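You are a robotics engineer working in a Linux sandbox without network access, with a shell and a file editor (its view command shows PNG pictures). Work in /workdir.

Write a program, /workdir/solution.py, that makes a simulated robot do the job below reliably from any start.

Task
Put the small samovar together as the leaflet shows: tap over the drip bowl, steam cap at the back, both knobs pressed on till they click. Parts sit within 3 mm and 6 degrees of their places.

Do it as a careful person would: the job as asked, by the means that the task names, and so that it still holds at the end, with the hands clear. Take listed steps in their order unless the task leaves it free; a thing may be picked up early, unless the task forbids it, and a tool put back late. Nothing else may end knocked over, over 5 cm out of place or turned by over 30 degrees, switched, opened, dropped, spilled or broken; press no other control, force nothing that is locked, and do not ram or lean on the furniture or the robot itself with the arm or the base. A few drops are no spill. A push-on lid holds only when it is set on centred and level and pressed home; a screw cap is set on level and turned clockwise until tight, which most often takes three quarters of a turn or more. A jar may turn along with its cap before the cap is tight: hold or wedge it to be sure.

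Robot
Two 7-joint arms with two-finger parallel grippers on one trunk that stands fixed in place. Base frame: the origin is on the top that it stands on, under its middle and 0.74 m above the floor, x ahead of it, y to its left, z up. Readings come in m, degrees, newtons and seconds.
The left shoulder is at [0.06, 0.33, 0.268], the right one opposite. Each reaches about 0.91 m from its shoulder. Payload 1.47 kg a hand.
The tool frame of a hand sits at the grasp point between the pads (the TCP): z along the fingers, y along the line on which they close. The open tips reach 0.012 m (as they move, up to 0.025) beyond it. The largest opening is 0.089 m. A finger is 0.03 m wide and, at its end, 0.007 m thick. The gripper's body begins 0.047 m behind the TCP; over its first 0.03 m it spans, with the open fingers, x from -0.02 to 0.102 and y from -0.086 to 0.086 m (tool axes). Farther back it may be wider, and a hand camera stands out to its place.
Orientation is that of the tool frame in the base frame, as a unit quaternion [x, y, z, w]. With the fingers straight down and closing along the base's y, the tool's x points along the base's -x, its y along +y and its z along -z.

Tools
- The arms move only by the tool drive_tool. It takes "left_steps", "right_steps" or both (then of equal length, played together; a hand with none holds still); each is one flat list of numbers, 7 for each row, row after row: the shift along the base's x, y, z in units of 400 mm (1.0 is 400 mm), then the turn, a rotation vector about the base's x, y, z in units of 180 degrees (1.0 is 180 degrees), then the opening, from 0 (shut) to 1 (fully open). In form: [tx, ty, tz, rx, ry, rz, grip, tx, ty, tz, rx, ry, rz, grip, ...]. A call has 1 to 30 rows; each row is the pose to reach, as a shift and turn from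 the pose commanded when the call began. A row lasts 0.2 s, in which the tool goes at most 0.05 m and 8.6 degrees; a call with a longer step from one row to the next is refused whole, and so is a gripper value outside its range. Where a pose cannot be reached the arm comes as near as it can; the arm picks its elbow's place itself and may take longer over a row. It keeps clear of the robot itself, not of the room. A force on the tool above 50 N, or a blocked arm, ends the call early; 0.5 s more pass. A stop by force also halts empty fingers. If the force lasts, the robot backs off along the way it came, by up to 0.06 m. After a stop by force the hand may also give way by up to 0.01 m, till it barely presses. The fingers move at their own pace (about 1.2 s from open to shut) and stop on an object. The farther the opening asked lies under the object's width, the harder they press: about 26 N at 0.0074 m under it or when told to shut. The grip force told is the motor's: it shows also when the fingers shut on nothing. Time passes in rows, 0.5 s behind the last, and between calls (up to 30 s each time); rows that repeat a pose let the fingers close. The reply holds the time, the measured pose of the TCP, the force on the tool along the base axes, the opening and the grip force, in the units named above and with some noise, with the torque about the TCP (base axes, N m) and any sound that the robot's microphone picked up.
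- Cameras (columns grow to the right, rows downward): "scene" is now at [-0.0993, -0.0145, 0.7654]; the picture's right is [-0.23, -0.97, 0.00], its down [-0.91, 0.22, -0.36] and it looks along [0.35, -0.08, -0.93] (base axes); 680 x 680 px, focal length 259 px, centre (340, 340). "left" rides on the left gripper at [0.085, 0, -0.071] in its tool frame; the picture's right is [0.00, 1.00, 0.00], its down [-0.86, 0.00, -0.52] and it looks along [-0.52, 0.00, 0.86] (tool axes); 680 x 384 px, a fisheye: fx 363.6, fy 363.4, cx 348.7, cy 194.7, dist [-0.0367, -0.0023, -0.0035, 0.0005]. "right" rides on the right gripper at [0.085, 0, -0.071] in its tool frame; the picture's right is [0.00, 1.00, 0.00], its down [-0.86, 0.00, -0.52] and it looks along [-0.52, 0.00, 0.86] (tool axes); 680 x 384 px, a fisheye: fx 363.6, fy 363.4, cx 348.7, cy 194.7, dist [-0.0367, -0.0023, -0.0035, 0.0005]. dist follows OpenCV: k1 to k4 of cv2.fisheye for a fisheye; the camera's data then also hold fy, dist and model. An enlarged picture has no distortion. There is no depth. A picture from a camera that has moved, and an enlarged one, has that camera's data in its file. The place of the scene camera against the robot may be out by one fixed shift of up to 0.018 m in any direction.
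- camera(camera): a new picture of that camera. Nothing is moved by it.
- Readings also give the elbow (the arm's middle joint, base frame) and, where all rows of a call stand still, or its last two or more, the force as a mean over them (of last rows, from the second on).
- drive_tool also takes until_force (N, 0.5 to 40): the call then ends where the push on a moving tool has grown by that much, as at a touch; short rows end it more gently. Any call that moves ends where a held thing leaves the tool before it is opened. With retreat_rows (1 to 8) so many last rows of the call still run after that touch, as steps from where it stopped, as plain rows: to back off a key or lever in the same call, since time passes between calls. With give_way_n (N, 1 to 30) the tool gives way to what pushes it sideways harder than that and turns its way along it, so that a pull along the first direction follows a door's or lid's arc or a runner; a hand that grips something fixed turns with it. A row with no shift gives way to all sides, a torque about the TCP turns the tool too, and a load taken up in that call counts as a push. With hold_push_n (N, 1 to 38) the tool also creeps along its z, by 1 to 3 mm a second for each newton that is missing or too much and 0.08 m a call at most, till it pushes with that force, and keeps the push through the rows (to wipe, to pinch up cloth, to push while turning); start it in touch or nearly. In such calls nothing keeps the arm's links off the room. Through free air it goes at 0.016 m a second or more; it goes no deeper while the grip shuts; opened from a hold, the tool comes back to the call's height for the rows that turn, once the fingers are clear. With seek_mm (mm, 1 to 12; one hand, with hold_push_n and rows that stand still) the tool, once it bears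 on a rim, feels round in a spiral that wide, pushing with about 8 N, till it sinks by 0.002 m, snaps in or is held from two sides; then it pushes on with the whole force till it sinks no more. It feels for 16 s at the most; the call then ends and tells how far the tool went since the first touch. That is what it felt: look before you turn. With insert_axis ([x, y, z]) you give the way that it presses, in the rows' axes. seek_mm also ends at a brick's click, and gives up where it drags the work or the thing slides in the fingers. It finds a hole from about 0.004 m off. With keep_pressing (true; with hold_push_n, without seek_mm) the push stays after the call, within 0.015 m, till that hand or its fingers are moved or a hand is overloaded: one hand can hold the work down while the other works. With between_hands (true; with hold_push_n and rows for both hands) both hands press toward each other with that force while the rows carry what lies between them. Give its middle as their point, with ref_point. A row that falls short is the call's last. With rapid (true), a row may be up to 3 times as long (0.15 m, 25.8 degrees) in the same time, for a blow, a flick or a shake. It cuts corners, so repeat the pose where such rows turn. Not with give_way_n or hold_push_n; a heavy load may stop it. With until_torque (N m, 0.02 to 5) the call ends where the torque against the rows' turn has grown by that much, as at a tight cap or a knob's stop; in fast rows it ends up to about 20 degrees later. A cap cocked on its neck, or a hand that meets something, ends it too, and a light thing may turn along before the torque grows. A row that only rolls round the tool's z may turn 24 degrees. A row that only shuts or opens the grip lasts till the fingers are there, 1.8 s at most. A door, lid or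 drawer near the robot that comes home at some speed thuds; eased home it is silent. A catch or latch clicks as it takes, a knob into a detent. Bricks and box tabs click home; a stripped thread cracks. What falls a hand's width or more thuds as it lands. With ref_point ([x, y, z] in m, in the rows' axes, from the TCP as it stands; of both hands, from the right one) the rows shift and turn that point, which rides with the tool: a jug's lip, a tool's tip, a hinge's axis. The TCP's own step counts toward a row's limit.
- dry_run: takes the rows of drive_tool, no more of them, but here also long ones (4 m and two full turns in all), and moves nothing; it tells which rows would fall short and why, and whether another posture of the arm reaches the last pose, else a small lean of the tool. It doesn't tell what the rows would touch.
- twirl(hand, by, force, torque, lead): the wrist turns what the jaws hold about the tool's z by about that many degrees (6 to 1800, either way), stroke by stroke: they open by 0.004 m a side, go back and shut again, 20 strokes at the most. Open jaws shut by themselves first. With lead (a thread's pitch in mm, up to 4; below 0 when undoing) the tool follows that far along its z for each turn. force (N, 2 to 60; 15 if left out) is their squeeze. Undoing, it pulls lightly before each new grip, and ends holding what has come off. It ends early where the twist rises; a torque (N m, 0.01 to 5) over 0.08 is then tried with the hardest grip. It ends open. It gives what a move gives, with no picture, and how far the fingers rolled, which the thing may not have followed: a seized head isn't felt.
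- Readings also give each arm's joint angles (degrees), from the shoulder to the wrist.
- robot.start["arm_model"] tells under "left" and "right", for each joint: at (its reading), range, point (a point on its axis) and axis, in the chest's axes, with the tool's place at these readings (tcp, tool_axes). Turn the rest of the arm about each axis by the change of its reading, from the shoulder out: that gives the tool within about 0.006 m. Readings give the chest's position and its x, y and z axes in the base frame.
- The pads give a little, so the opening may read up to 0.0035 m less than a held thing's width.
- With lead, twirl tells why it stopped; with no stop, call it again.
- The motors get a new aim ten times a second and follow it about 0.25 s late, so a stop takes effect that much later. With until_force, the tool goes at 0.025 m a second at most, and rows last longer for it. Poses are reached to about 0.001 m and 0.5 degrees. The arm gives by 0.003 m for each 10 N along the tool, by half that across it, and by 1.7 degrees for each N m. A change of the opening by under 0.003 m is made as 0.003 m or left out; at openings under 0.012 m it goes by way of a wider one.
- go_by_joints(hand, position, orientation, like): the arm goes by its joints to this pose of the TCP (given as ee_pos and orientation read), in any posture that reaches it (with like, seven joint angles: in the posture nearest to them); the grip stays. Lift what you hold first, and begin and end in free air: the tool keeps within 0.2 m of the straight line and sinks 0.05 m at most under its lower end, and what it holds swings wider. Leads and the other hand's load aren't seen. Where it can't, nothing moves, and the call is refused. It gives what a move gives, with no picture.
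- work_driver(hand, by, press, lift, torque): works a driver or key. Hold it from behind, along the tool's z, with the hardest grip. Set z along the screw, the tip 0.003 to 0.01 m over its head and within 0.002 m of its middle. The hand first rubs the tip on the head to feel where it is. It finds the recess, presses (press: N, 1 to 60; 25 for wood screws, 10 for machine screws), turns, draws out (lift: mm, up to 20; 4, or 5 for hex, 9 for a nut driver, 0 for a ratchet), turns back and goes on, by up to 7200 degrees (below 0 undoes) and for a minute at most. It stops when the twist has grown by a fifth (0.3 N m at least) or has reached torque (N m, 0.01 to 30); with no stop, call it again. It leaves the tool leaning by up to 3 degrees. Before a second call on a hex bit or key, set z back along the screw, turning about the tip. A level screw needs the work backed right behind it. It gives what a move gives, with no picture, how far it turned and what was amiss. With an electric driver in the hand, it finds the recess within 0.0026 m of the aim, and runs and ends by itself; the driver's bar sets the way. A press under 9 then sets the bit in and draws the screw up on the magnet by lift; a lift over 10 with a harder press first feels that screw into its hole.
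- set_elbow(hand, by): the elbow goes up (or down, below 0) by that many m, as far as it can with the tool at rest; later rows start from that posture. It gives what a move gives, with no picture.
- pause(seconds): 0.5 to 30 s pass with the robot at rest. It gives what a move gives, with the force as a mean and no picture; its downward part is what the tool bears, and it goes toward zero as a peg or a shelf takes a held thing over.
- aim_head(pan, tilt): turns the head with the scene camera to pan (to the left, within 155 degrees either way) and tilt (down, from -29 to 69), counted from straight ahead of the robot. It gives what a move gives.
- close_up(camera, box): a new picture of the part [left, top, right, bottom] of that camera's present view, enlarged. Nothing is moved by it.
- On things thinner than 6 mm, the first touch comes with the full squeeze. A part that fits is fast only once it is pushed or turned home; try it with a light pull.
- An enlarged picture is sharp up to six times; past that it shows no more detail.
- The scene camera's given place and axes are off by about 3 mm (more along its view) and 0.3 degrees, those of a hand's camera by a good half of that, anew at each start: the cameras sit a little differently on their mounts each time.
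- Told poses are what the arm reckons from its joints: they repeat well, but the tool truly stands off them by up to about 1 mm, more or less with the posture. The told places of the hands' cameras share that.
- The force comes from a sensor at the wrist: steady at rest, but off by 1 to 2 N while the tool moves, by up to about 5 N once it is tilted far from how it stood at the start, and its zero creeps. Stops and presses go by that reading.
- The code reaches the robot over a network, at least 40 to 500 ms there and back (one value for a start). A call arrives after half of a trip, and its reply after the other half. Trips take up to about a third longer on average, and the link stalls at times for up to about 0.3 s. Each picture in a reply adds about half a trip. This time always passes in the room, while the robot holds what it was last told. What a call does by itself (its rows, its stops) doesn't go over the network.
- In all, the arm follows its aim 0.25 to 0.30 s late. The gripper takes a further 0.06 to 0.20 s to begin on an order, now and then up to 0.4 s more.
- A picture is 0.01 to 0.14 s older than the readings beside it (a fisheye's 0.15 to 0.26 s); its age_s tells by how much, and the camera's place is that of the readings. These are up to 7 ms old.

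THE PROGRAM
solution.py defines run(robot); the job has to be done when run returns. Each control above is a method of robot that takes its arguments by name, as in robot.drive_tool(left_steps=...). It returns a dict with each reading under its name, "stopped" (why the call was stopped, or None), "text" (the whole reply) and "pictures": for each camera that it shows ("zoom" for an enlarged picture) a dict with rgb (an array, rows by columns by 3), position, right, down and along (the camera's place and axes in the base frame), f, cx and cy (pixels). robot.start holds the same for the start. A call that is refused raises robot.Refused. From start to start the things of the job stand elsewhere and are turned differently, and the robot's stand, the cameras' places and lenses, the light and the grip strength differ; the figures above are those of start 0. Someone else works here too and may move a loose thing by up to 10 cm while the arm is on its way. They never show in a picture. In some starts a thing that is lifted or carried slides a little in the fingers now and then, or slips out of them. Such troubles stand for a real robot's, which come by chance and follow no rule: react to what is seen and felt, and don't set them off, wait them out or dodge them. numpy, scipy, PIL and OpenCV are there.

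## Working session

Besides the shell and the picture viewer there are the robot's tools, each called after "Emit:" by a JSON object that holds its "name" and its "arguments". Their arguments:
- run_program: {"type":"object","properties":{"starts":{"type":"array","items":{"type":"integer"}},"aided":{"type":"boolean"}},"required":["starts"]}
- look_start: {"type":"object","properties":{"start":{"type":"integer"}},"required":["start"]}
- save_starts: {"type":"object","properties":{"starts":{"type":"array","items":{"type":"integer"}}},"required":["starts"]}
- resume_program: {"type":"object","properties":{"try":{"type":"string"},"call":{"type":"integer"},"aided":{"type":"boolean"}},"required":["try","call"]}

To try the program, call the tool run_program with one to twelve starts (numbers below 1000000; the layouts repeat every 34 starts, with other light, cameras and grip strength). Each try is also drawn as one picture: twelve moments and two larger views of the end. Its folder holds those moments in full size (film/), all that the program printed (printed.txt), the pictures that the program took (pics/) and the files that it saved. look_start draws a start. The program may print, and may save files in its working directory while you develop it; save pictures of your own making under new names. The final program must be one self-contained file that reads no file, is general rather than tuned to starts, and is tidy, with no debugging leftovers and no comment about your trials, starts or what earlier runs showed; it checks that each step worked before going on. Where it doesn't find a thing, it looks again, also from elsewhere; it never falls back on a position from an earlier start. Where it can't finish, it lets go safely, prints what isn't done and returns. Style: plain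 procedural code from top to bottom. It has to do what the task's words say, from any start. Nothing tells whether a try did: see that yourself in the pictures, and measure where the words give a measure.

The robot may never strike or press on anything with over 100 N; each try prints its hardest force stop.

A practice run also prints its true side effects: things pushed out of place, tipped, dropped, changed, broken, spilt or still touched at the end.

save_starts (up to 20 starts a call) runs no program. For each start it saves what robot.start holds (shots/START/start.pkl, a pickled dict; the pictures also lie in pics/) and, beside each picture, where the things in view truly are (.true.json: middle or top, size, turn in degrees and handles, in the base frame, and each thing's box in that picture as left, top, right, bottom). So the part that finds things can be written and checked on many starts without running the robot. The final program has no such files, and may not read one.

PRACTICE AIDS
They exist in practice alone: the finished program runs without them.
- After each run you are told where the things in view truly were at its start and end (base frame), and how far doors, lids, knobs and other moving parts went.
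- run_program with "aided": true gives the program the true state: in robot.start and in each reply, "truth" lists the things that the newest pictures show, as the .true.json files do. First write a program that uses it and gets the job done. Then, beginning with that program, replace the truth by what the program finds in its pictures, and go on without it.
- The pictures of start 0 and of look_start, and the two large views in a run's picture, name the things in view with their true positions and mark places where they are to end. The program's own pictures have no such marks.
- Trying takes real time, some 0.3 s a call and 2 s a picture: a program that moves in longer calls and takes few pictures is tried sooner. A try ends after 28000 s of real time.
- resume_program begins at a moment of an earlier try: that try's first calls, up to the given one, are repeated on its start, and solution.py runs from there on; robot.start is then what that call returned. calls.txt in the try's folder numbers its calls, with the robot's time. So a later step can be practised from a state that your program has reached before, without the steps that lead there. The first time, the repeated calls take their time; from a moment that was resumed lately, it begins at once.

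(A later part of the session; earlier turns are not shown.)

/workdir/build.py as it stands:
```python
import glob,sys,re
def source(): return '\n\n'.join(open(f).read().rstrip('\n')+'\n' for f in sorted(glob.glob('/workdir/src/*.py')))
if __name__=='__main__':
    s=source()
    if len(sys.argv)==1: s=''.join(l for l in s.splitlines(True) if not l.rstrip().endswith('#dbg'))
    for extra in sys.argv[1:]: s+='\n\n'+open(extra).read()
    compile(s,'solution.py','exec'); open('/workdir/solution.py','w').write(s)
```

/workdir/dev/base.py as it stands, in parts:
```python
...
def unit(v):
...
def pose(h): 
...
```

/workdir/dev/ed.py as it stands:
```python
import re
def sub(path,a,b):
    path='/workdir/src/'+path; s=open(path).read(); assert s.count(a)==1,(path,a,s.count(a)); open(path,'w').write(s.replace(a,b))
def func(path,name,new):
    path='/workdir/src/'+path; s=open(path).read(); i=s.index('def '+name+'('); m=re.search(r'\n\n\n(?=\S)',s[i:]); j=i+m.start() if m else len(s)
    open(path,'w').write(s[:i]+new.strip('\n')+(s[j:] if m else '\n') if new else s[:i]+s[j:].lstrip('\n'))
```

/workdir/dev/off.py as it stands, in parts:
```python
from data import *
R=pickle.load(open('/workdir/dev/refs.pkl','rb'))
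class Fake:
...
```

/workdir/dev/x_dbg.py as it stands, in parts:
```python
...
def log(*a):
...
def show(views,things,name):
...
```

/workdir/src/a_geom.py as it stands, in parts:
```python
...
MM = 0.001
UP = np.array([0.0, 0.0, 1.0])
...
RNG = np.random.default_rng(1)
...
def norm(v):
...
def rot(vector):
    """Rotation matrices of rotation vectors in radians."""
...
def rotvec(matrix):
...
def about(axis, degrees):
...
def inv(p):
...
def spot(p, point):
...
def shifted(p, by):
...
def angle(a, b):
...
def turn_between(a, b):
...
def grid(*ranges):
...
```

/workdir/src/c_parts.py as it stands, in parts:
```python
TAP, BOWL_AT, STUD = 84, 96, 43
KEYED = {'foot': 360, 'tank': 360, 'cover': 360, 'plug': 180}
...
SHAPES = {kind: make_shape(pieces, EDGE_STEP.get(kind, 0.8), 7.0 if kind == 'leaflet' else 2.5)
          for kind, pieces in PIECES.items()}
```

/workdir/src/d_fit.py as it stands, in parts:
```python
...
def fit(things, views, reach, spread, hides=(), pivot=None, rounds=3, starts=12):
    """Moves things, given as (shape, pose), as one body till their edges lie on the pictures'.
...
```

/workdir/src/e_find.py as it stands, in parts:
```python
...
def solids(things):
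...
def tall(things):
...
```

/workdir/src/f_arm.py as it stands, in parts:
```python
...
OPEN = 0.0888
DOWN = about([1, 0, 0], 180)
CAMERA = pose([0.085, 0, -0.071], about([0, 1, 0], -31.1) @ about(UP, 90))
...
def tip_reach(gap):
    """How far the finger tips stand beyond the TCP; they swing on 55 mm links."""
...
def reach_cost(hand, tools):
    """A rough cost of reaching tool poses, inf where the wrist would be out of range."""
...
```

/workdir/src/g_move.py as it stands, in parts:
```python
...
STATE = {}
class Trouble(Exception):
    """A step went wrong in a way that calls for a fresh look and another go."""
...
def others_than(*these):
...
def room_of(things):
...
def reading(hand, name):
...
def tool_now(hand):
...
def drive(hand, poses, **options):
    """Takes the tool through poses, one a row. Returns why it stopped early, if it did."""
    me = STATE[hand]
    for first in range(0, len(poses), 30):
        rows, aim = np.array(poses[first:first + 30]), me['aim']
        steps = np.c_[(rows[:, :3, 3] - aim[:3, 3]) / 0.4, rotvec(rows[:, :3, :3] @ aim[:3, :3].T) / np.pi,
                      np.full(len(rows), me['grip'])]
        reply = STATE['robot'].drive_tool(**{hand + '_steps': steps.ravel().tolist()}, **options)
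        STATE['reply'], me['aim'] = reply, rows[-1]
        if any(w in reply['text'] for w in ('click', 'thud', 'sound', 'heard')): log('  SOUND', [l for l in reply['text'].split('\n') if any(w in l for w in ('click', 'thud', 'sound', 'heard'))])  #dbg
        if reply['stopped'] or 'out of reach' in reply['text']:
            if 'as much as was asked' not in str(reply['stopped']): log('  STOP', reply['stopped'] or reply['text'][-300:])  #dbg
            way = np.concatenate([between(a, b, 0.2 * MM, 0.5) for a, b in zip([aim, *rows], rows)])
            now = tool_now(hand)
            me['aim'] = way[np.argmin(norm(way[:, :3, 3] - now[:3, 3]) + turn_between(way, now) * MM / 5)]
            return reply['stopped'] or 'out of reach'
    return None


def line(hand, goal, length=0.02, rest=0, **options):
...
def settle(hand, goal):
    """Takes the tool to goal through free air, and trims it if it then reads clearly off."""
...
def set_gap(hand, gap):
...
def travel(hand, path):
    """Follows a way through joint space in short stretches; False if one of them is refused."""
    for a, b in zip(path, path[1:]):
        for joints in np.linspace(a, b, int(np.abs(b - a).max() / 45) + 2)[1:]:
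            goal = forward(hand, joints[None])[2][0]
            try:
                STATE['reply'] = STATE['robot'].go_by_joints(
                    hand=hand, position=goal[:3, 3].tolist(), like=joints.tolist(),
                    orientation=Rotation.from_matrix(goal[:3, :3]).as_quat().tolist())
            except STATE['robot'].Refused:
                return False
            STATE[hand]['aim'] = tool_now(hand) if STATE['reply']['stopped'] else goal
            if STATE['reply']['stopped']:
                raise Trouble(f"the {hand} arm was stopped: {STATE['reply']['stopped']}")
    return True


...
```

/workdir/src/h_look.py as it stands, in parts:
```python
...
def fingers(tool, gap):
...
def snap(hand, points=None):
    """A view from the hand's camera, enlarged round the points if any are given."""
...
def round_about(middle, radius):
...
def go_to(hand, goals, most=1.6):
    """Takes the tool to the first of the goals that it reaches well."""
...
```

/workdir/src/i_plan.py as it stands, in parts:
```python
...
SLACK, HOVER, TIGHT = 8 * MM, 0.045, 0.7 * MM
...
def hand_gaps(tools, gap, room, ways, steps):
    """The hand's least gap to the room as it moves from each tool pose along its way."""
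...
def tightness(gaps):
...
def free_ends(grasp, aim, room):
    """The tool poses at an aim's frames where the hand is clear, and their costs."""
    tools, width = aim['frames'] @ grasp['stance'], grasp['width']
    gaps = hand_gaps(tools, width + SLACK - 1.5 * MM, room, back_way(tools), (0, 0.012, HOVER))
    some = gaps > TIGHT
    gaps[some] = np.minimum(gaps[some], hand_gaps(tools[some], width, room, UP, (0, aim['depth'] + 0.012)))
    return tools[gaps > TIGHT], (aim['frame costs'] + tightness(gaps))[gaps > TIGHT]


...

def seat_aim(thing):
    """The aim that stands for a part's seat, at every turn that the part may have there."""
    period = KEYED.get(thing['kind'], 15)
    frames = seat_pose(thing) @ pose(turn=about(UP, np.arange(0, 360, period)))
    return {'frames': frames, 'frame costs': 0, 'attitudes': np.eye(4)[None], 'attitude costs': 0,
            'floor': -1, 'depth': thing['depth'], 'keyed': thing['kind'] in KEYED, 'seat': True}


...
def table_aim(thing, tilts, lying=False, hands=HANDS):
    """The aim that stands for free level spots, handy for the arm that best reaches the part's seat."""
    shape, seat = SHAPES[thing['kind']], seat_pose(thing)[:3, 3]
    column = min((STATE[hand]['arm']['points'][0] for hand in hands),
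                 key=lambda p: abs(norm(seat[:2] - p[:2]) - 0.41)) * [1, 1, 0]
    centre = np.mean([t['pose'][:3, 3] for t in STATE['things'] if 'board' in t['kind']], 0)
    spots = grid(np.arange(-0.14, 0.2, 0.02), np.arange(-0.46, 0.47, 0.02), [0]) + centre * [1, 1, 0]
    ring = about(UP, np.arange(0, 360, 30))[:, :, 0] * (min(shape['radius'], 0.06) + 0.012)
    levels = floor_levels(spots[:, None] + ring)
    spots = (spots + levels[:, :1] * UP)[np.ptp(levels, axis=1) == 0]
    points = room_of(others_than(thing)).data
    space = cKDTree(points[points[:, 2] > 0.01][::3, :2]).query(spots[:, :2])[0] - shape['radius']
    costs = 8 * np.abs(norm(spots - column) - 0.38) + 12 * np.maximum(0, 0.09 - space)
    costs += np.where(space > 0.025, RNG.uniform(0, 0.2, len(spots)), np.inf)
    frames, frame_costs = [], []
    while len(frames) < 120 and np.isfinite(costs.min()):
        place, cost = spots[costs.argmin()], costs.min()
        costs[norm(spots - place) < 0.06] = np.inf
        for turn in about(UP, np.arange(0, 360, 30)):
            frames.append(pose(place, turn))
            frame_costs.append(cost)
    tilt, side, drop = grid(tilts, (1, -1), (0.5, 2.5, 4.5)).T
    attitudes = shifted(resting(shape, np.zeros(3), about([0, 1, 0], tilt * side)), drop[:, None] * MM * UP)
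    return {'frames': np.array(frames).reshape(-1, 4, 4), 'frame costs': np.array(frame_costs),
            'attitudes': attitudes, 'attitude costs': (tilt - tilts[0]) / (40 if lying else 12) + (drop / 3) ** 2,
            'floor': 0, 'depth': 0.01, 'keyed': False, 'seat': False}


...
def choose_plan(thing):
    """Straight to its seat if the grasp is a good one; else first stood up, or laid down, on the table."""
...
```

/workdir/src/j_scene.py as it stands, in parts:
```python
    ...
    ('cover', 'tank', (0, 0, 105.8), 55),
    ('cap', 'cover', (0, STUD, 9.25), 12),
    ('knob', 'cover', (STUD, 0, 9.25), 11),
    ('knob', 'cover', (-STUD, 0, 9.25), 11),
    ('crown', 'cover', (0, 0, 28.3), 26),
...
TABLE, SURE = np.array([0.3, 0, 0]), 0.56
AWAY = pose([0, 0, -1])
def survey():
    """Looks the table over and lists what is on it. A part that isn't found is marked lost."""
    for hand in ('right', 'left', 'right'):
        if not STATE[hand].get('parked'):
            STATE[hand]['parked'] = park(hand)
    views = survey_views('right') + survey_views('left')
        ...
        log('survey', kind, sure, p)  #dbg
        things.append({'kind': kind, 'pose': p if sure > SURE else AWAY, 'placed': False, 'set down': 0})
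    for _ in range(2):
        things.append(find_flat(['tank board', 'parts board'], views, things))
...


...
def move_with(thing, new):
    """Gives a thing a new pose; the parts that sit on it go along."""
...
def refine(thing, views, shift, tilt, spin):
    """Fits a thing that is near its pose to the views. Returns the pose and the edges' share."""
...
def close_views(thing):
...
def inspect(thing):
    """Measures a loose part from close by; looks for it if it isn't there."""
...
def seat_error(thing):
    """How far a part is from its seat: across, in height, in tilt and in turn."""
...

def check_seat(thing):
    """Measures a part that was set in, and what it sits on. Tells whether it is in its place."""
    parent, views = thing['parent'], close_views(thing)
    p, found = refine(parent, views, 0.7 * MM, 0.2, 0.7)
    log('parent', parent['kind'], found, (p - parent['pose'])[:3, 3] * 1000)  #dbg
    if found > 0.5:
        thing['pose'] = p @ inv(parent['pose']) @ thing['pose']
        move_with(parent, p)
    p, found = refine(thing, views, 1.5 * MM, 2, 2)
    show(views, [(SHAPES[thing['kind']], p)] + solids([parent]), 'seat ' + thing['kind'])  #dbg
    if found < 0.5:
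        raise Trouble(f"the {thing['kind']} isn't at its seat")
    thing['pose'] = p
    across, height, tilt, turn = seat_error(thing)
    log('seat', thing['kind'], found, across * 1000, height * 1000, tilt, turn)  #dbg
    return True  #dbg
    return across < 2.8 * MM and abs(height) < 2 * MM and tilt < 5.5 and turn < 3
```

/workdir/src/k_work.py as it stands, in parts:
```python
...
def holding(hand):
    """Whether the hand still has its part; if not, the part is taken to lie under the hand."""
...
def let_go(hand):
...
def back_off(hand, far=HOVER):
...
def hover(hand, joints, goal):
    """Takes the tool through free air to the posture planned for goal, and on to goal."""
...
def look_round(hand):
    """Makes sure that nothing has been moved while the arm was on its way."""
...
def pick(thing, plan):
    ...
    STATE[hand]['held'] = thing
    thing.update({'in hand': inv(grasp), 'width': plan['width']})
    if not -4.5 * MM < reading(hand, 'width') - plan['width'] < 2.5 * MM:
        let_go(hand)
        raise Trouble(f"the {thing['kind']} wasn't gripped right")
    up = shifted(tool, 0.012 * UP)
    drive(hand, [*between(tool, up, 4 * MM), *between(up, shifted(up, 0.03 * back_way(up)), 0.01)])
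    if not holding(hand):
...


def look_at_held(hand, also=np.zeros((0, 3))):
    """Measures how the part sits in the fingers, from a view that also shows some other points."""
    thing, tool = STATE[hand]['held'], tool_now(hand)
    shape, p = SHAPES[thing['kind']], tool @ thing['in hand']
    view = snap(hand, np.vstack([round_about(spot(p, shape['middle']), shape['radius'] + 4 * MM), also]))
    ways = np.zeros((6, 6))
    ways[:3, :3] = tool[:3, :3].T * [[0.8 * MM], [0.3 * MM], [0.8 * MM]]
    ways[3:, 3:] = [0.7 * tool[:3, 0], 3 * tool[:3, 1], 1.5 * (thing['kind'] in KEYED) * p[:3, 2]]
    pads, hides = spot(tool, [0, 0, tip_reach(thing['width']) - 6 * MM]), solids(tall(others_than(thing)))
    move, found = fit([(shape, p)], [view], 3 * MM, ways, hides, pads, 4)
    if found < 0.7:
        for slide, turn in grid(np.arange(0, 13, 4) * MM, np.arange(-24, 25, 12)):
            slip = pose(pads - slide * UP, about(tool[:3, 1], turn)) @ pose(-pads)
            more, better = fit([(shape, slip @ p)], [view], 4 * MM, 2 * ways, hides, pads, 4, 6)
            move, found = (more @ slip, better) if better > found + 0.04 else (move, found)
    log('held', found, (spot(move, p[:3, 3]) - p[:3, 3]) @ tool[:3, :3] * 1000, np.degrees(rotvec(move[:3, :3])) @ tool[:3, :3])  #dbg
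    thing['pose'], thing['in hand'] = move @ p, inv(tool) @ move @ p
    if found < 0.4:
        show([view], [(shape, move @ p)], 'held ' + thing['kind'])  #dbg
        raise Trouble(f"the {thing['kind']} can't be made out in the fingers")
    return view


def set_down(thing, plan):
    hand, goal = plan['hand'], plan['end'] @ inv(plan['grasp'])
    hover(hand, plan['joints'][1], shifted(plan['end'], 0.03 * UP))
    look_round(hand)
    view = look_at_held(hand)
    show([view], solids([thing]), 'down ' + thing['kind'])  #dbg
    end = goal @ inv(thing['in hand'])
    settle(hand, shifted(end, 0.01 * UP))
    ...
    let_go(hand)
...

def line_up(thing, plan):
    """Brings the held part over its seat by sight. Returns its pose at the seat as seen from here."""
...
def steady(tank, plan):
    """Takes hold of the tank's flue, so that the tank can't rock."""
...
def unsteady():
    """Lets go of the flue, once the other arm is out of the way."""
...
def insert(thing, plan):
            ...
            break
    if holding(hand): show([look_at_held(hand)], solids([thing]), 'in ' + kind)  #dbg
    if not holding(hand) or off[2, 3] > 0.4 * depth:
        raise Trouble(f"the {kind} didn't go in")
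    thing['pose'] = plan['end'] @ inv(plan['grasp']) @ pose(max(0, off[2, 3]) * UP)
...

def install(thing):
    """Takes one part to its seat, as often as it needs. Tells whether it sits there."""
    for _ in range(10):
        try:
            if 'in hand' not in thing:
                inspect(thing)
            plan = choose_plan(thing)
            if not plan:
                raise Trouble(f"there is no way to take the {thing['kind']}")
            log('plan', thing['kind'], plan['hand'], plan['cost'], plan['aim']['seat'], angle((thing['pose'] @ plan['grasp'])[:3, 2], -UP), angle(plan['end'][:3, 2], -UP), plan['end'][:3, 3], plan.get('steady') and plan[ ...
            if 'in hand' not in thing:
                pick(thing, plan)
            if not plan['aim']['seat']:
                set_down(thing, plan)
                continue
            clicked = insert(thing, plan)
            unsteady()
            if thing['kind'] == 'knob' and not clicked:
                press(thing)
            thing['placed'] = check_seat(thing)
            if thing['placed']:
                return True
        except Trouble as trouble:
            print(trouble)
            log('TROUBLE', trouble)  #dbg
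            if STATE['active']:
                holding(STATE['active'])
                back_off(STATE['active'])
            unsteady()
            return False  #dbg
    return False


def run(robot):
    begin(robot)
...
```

View /workdir/runs/020_start7/film.png

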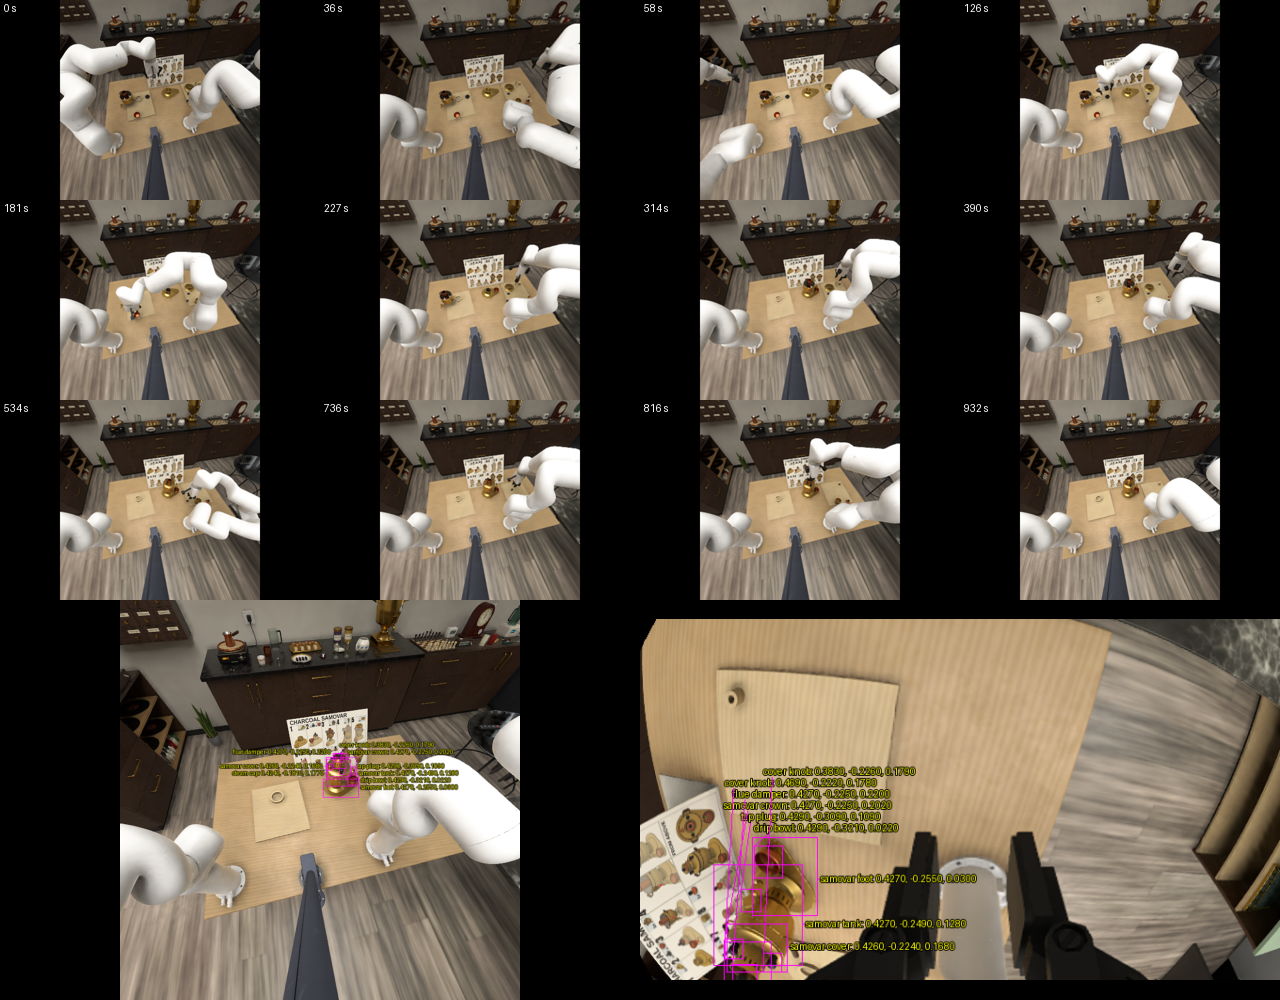

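```bash
cd /workdir
awk '$2>770 && $2<796' runs/020_start7/calls.txt | tr '\n' ';'; cat > dev/x_peek.py <<'EOF'
def run(robot):
    r=robot.start; p0=np.array(r['right_ee_pos']); print(list(r.keys()))
    for k in range(24):
        r=robot.drive_tool(right_steps=[0,0,-0.0015/.4,0,0,0,0]*3)
        print(k,((r['right_ee_pos']-p0)*1000).round(1),r['right_force'],[l for l in r['text'].split('\n') if 'heard' in l])
        if 'heard' in r['text']: print({k:v for k,v in r.items() if 'snap' in str(v) and k!='text'})
        if r['right_force'][2]>36: break
    robot.drive_tool(right_steps=[0,0,0.05,0,0,0,0,0,0,0.15,0,0,0,0])
EOF
python build.py dev/x_dbg.py dev/x_peek.py; python dev/vs.py 020_start7 over_knob in_knob seat_knob
```

```text
546 770.3 s drive_tool;547 772.2 s drive_tool;548 774.6 s drive_tool;549 776.9 s drive_tool;550 779.5 s drive_tool;551 780.7 s drive_tool;552 780.7 s close_up;553 783.0 s drive_tool;554 784.4 s drive_tool;555 786.1 s drive_tool;556 787.0 s go_by_joints;557 788.5 s go_by_joints;558 789.8 s go_by_joints;559 790.6 s drive_tool;560 791.8 s drive_tool;561 794.0 s drive_tool;562 795.5 s drive_tool;
```

View /tmp/a.png

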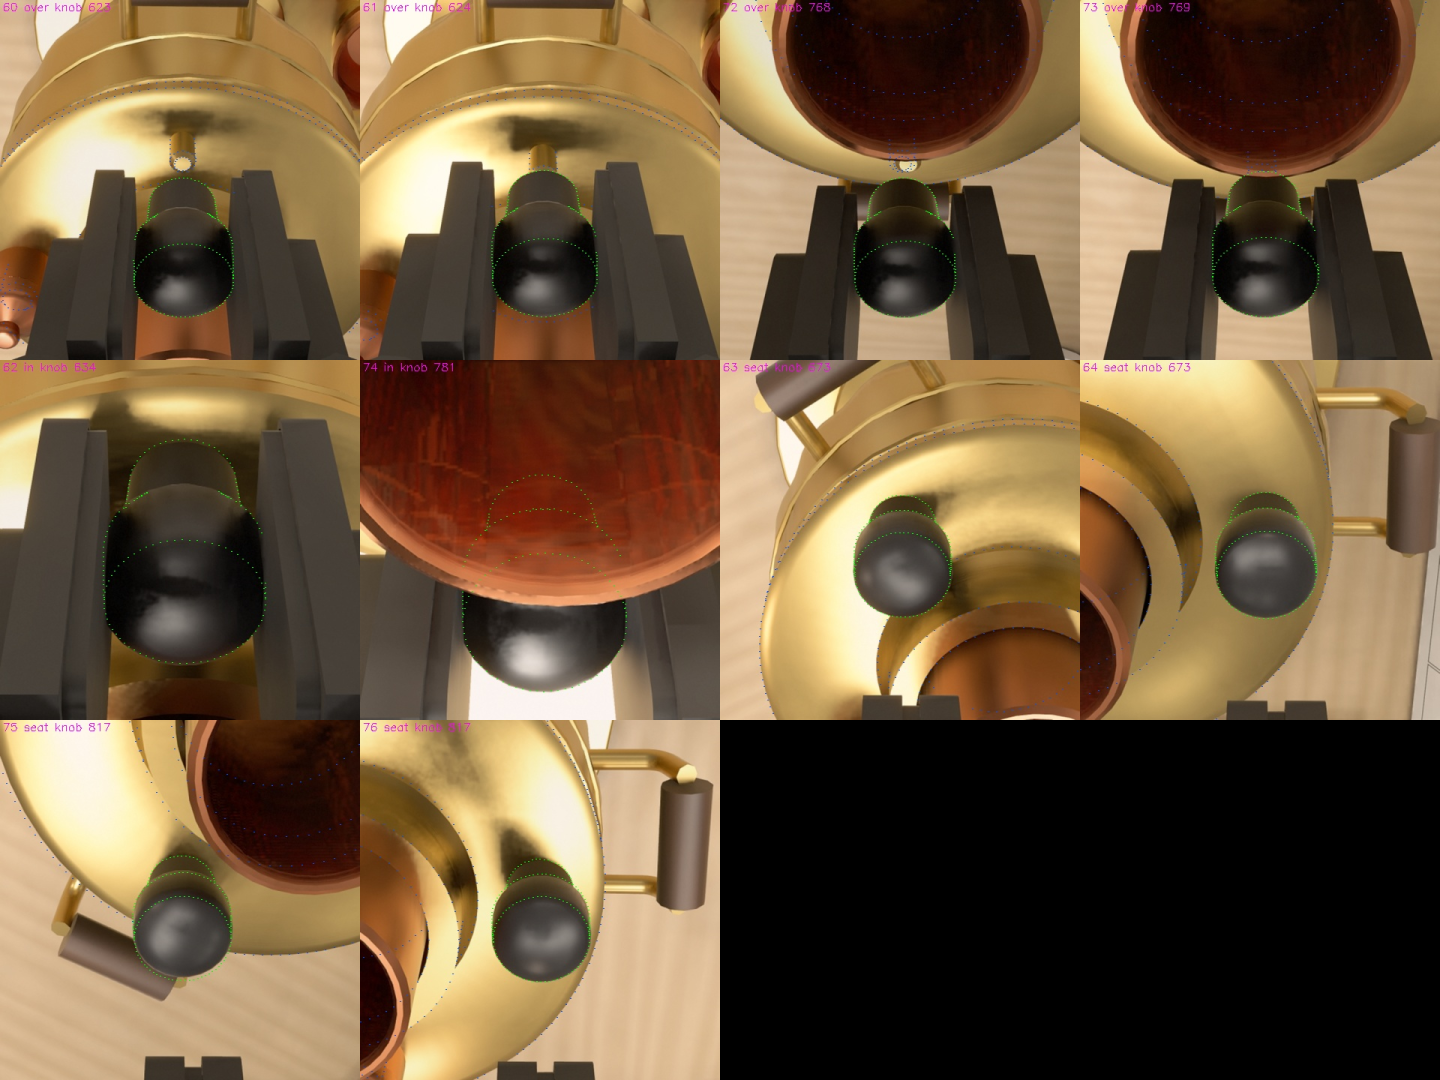

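Emit:
{"name": "resume_program", "arguments": {"try": "020_start7", "call": 560}}

```text
start 7: the program ran to its end; ended at 812 s after 17 calls; force stops 0; side effects: none; picture: runs/021_start7/film.png
truly, at the start (base frame, m): samovar foot middle [0.427, -0.255, 0.03], turned 2.0 degrees; samovar tank middle [0.397, 0.214, 0.089], turned -136.0 degrees; drip bowl middle [0.234, 0.128, 0.024], turned -12.0 degrees; fire grate middle [0.424, 0.004, 0.026], turned -129.0 degrees; tap plug middle [0.466, -0.567, 0.036], turned -84.0 degrees; samovar cover middle [0.433, -0.481, 0.024], turned -92.0 degrees; steam cap middle [0.272, -0.635, 0.021], turned -6.0 degrees; samovar crown middle [0.241, -0.483, 0.029], turned 30.0 degrees; flue damper middle [0.219, -0.587, 0.029], turned -43.0 degrees; cover knob middle [0.276, -0.391, 0.019], turned -71.0 degrees; cover knob middle [0.356, -0.437, 0.019], turned 83.0 degrees; samovar leaflet middle [0.632, -0.238, 0.133], turned -90.0 degrees; samovar tank board middle [0.356, 0.096, 0.011], turned -88.0 degrees
truly, at the end (base frame, m): samovar foot middle [0.427, -0.255, 0.03], turned 2.0 degrees; samovar tank middle [0.427, -0.249, 0.128], turned 2.0 degrees; drip bowl middle [0.429, -0.321, 0.022], turned -35.0 degrees; fire grate middle [0.427, -0.225, 0.053], turned 8.0 degrees; tap plug middle [0.429, -0.309, 0.109], turned 2.0 degrees; samovar cover middle [0.426, -0.224, 0.168], turned 3.0 degrees; steam cap middle [0.424, -0.181, 0.177], turned 28.0 degrees; samovar crown middle [0.241, -0.483, 0.029], turned 30.0 degrees; flue damper middle [0.219, -0.587, 0.029], turned -43.0 degrees; cover knob middle [0.469, -0.222, 0.178], turned -63.0 degrees; cover knob middle [0.383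, -0.226, 0.178], turned 97.0 degrees; samovar leaflet middle [0.632, -0.238, 0.133], turned -90.0 degrees; samovar parts board middle [0.362, -0.524, 0.015], turned -92.0 degrees; samovar tank board middle [0.356, 0.096, 0.011], turned -88.0 degrees
['stopped', 'text', 'clock', 'left_ee_pos', 'left_orientation', 'left_force', 'left_wrist_torque', 'left_width', 'left_gripper_force', 'left_joint angles', 'left_elbow', 'right_ee_pos', 'right_orientation', 'right_force', 'right_wrist_torque', 'right_width', 'right_gripper_force', 'right_joint angles', 'right_elbow', "right joints allow a turn about the tool's z of", 'chest position', 'chest axes', 'head pan, tilt', 'pictures', 'arm_model']
0 [-0.2  0.3 -1.4] [-0.2, 0.6, 1.3] []
1 [-0.1  0.4 -1.5] [-0.3, 0.5, 3.1] []
2 [ 0.3  0.5 -1.6] [-1.9, 0.0, 6.8] []
3 [ 0.9  0.6 -1.6] [-2.8, -0.5, 8.8] []
4 [ 0.7  0.4 -1.7] [-2.5, 0.3, 11.9] []
5 [ 1.2  0.5 -1.9] [-2.9, -0.1, 13.7] []
6 [ 1.   0.  -2.9] [-4.1, 0.0, 14.6] ['heard: snap']
{'heard': 'snap'}
7 [ 1.2  0.2 -3. ] [-5.8, -2.4, 18.1] []
8 [ 1.3  0.2 -3. ] [-6.3, -0.8, 19.9] []
9 [ 1.5  0.2 -3.1] [-8.1, -1.3, 23.8] []
10 [ 2.   0.4 -2.9] [-8.9, -1.6, 25.7] []
11 [ 2.   0.5 -2.9] [-9.3, -2.8, 29.3] []
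12 [ 2.2  0.5 -2.9] [-10.1, -3.0, 31.3] []
13 [ 3.1  1.  -3. ] [-9.6, -3.1, 34.0] []
14 [ 3.2  0.9 -3. ] [-10.0, -2.2, 35.9] []
15 [ 3.5  1.  -3.1] [-11.7, -2.8, 39.5] []
```

```bash
cd /workdir && awk '$2>340' runs/020_start12/calls.txt | cut -c1-260
```

```text
240 341.3 s drive_tool
241 341.4 s close_up
242 342.8 s drive_tool
243 345.2 s drive_tool
244 346.8 s drive_tool
245 348.3 s go_by_joints
246 349.9 s go_by_joints
247 351.6 s drive_tool
248 353.2 s go_by_joints
249 354.9 s go_by_joints
250 355.7 s drive_tool
251 356.9 s drive_tool
252 358.3 s drive_tool
253 360.7 s go_by_joints
254 363.2 s go_by_joints
255 364.8 s go_by_joints
256 366.4 s drive_tool
```

```bash
cd /workdir && cat > /tmp/e.py <<'EOF'
import sys; sys.path.insert(0,'/workdir/dev')
from ed import *
sub('g_move.py',"""        if any(w in reply['text'] for w in ('click', 'thud', 'sound', 'heard')): log('  SOUND', [l for l in reply['text'].split('\\n') if any(w in l for w in ('click', 'thud', 'sound', 'heard'))])  #dbg
""","""        if reply.get('heard'): log('  SOUND', reply['heard'])  #dbg
""")
sub('g_move.py',"""            except STATE['robot'].Refused:
""","""            except STATE['robot'].Refused:
                log('  REFUSED', hand, __import__('sys').exc_info()[1])  #dbg
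""")
sub('g_move.py',"""            STATE[hand]['aim'] = tool_now(hand) if""","""            if STATE['reply'].get('heard'): log('  SOUND', STATE['reply']['heard'])  #dbg
            STATE[hand]['aim'] = tool_now(hand) if""")
sub('i_plan.py',"""    return tools[gaps > TIGHT], (aim['frame costs'] + tightness(gaps))[gaps > TIGHT]
""","""    costs = aim['frame costs'] + tightness(gaps)
    sight = unit(((tools @ CAMERA)[:, :3, 3] - aim['frames'][:, :3, 3]) * [1, 1, 0])
    costs += 2 * np.maximum(0, 0.2 - sight @ aim['outward']) ** 2
    return tools[gaps > TIGHT], costs[gaps > TIGHT]
""")
sub('i_plan.py','''def seat_aim(thing):''','''def outward(thing):
    """The way from the samovar's axis to a part's seat; zero for a seat on the axis."""
    return thing['parent']['pose'][:3, :3] @ unit(thing['seat'] * [1, 1, 0])


def seat_aim(thing):''')
sub('i_plan.py',"""'keyed': thing['kind'] in KEYED, 'seat': True}""","""'keyed': thing['kind'] in KEYED, 'seat': True,
            'outward': outward(thing)}""")
sub('i_plan.py',"""'keyed': False, 'seat': False}""","""'keyed': False, 'seat': False, 'outward': np.zeros(3)}""")
sub('j_scene.py',"""    ('cap', 'cover', (0, STUD, 9.25), 12),
    ('knob', 'cover', (STUD, 0, 9.25), 11),
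    ('knob', 'cover', (-STUD, 0, 9.25), 11),""","""    ('cap', 'cover', (0, STUD, 10.7), 10.5),
    ('knob', 'cover', (STUD, 0, 10.5), 9.7),
    ('knob', 'cover', (-STUD, 0, 10.5), 9.7),""")
func('j_scene.py','check_seat','''
def check_seat(thing):
    """Measures a part that was set in, and what it sits on. Tells whether it is in its place."""
    parent, views = thing['parent'], close_views(thing)
    p, found = refine(parent, views, 0.5 * MM, 0.2, 0.7)
    log('parent', parent['kind'], found, (p - parent['pose'])[:3, 3] * 1000)  #dbg
    if found > 0.5:
        thing['pose'] = p @ inv(parent['pose']) @ thing['pose']
        move_with(parent, p)
    p, found = refine(thing, views, 1.2 * MM, 2, 2)
    if found < 0.62:
        seat = thing['pose']
        for _ in range(24):
            thing['pose'] = seat @ pose(RNG.uniform([-4, -4, 0], [4, 4, 14]) * MM, rot(RNG.normal(0, 0.15, 3)))
            other, better = refine(thing, views, 2 * MM, 6, 6)
            p, found = (other, better) if better > found + 0.05 else (p, found)
        thing['pose'] = seat
    show(views, [(SHAPES[thing['kind']], p)] + solids([parent]), 'seat ' + thing['kind'])  #dbg
    if found < 0.45:
        thing['at seat'] = False
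        raise Trouble(f"the {thing['kind']} isn't at its seat")
    thing['pose'] = p
    across, height, tilt, turn = seat_error(thing)
    log('seat', thing['kind'], found, across * 1000, height * 1000, tilt, turn)  #dbg
    return across < 2.8 * MM and height < 2.8 * MM and tilt < 5.5 and turn < (2 if thing['kind'] == 'tank' else 4.5)
''')
sub('k_work.py',"""    thing.update({'in hand': inv(grasp), 'width': plan['width']})
""","""    thing.update({'in hand': inv(grasp), 'as taken': inv(grasp), 'width': plan['width']})
""")
sub('k_work.py',"""    up = shifted(tool, 0.012 * UP)
""","""    up = shifted(tool, (0.012 + thing['at seat'] * thing['depth']) * UP)
    thing['at seat'] = False
""")
sub('j_scene.py',"""things.append({'kind': kind, 'pose': p if sure > SURE else AWAY, 'placed': False, 'set down': 0})""",
"""things.append({'kind': kind, 'pose': p if sure > SURE else AWAY, 'placed': False,
                       'at seat': False, 'set down': 0})""")
func('k_work.py','look_at_held','''
def look_at_held(hand, also=np.zeros((0, 3))):
    """Measures how the part sits in the fingers, from a view that also shows some other points."""
    thing, tool = STATE[hand]['held'], tool_now(hand)
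    shape, p = SHAPES[thing['kind']], tool @ thing['as taken']
    view = snap(hand, np.vstack([round_about(spot(p, shape['middle']), shape['radius'] + 6 * MM), also]))
    ways = np.zeros((6, 6))
    ways[:3, :3] = tool[:3, :3].T * [[0.8 * MM], [0.3 * MM], [0.7 * MM]]
    ways[3:, 3:] = [0.7 * tool[:3, 0], 2.5 * tool[:3, 1], 1.5 * (thing['kind'] in KEYED) * p[:3, 2]]
    pads, hides = spot(tool, [0, 0, tip_reach(thing['width']) - 6 * MM]), solids(tall(others_than(thing)))
    move, found = fit([(shape, p)], [view], 3 * MM, ways, hides, pads, 4)
    if found < 0.75:
        for slide, turn in grid(np.arange(-4, 13, 4) * MM, np.arange(-36, 37, 12)):
            slip = pose(pads - slide * UP, about(tool[:3, 1], turn)) @ pose(-pads)
            more, better = fit([(shape, slip @ p)], [view], 4 * MM, 2 * ways, hides, pads, 4, 6)
            move, found = (more @ slip, better) if better > found + 0.04 else (move, found)
    if norm(spot(move, pads) - pads) > 1.5 * MM or turn_between(move, np.eye(4)) > 3:
        thing['as taken'] = inv(tool) @ move @ p
        more, found = fit([(shape, move @ p)], [view], 2 * MM, ways, hides, pads, 3)
        move = more @ move
    log('held', found, (spot(move, pads) - pads) @ tool[:3, :3] * 1000, np.degrees(rotvec(move[:3, :3])) @ tool[:3, :3])  #dbg
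    thing['pose'], thing['in hand'] = move @ p, inv(tool) @ move @ p
    if found < 0.4:
        show([view], [(shape, move @ p)], 'held ' + thing['kind'])  #dbg
        raise Trouble(f"the {thing['kind']} can't be made out in the fingers")
    return view
''')
func('k_work.py','insert','''
def push_home(hand, thing, zero, floor, most):
    """Pushes down in steps till a knob snaps on, or the tool stands fast at the floor height.

    zero is the force in free air. The side force is kept small and toward the samovar's axis,
    so that the part doesn't cock and the tank doesn't rock. Tells whether there was a snap.
    """
    me, snapped, lean = STATE[hand], False, outward(thing) * (0 if thing['kind'] == 'plug' else 0.15)
    for _ in range(40):
        force, before = reading(hand, 'force') - zero, tool_now(hand)[2, 3]
        side = np.clip(force * [1, 1, 0] - max(0, force[2] - 6) * lean, -4, 4)
        why = drive(hand, [shifted(me['aim'], (0.3 * side - 2 * UP) * MM)] * 3)
        force, now = reading(hand, 'force') - zero, tool_now(hand)[2, 3]
        snapped = 'snap' in str(STATE['reply'].get('heard'))
        fast = thing['kind'] != 'knob' and now < floor + 1.5 * MM and before - now < 0.4 * MM and force[2] > 9
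        log('  push', (now - floor) * 1000, force)  #dbg
        if why or snapped or fast or force[2] > most or now < floor - 4 * MM:
            break
    line(hand, tool_now(hand), 4 * MM, 1)
    return snapped


def insert(thing, plan):
    """Sets the held part in, with a firm push if it has entered its seat but sits tight."""
    hand, depth, kind = plan['hand'], thing['depth'], thing['kind']
    if plan.get('steady'):
        steady(thing['parent'], plan['steady'])
    hover(hand, plan['joints'][1], shifted(plan['end'], (depth + 0.025) * UP))
    look_round(hand)
    goal = line_up(thing, plan)

    def tool_at(height, aside=np.zeros(3)):
        return shifted(goal @ pose(height * UP) @ inv(thing['in hand']), aside)

    def height():
        return (inv(goal) @ tool_now(hand) @ thing['in hand'])[2, 3]

    across = unit(plan['end'][:3, 1] * [1, 1, 0]) * 1.6 * MM
    for a, b in ((0, 0), (0, 1), (0, -1), (1, 0), (-1, 0), (0, 2), (0, -2)):
        aside = a * across + b * np.cross(across, UP)
        settle(hand, tool_at(depth + 3 * MM, aside))
        zero = reading(hand, 'force')
        line(hand, tool_at(-5 * MM, aside), 1.5 * MM, until_force=5 + 2 * (kind == 'tank'))
        log('inserted', a, b, (inv(goal) @ tool_now(hand) @ thing['in hand'])[:3, 3] * 1000, reading(hand, 'force') - zero)  #dbg
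        if not holding(hand) or height() < depth - 1.2 * MM:
            break
        line(hand, tool_at(depth + 3 * MM, aside), 2 * MM)
        look_at_held(hand)
    for attempt in range(3):
        if not holding(hand) or height() > depth - 1.2 * MM:
            raise Trouble(f"the {kind} didn't go in")
        if height() > 1.5 * MM or (attempt == 0 and kind in ('plug', 'cap', 'knob')):
            thing['snapped'] = push_home(hand, thing, zero, tool_at(0)[2, 3], 24 if kind == 'knob' else 36)
        show([look_at_held(hand)], solids([thing]), 'in ' + kind)  #dbg
        look_at_held(hand) if False else None  #dbg
        log('height', height() * 1000)  #dbg
        if height() < 2.2 * MM or kind == 'knob':
            break
    if height() > (0.6 * depth if kind == 'knob' else 3 * MM):
        raise Trouble(f"the {kind} doesn't go all the way in")
    thing['pose'], thing['at seat'] = plan['end'] @ inv(plan['grasp']) @ pose(max(0, height()) * UP), True
    let_go(hand)
    back_off(hand)
''')
sub('k_work.py',"""        show([look_at_held(hand)], solids([thing]), 'in ' + kind)  #dbg
        look_at_held(hand) if False else None  #dbg
""","""        view = look_at_held(hand)
        show([view], solids([thing]), 'in ' + kind)  #dbg
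""")
func('k_work.py','press','''
def press(knob):
    """Presses a knob that sits on its stud with the shut fingers. Tells whether it snapped on."""
    hand, room = STATE['active'], room_of(others_than(knob))
    top = spot(knob['pose'], [0, 0, 0.025])
    tools = pose(top + tip_reach(0) * UP, about(UP, np.arange(0, 360, 15)) @ DOWN)
    costs = tightness(hand_gaps(tools, 0, room, UP, (-6 * MM, 0))) + reach_cost(hand, tools)
    costs += turn_between(tools, tool_now(hand)) / 200
    set_gap(hand, 0)
    if not go_to(hand, shifted(tools, 0.03 * UP)[np.argsort(costs)[:np.isfinite(costs).sum()]], 4):
        raise Trouble('the knob is out of reach for pressing')
    tool = tools[np.argmin(turn_between(tools, tool_now(hand)))]
    settle(hand, shifted(tool, 5 * MM * UP))
    snapped = push_home(hand, knob, reading(hand, 'force'), tool[2, 3] - 4 * MM, 38)
    back_off(hand)
    set_gap(hand, OPEN)
    return snapped
''')
func('k_work.py','install','''
def install(thing):
    """Takes one part to its seat, as often as it needs. Tells whether it sits there."""
    kind = thing['kind']
    for _ in range(10):
        try:
            if thing['at seat']:
                for _ in range(2 * (kind == 'knob')):
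                    thing['snapped'] = thing['snapped'] or press(thing)
                if check_seat(thing) and (kind != 'knob' or thing['snapped']):
                    thing['placed'] = True
                    return True
                log('TROUBLE not seated')  #dbg
            elif 'in hand' not in thing:
                inspect(thing)
            plan = choose_plan(thing)
            if not plan:
                raise Trouble(f"there is no way to take the {kind}")
            log('plan', thing['kind'], plan['hand'], plan['cost'], plan['aim']['seat'], angle((thing['pose'] @ plan['grasp'])[:3, 2], -UP), angle(plan['end'][:3, 2], -UP), plan['end'][:3, 3], plan.get('steady') and plan['steady']['cost'])  #dbg
            if 'in hand' not in thing:
                pick(thing, plan)
            if plan['aim']['seat']:
                insert(thing, plan)
            else:
                set_down(thing, plan)
        except Trouble as trouble:
            print(trouble)
            log('TROUBLE', trouble)  #dbg
            if STATE['active']:
                holding(STATE['active'])
                back_off(STATE['active'])
        unsteady()
    return False
''')
EOF
python /tmp/e.py && python build.py dev/x_dbg.py
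```

```text
(no output)
```

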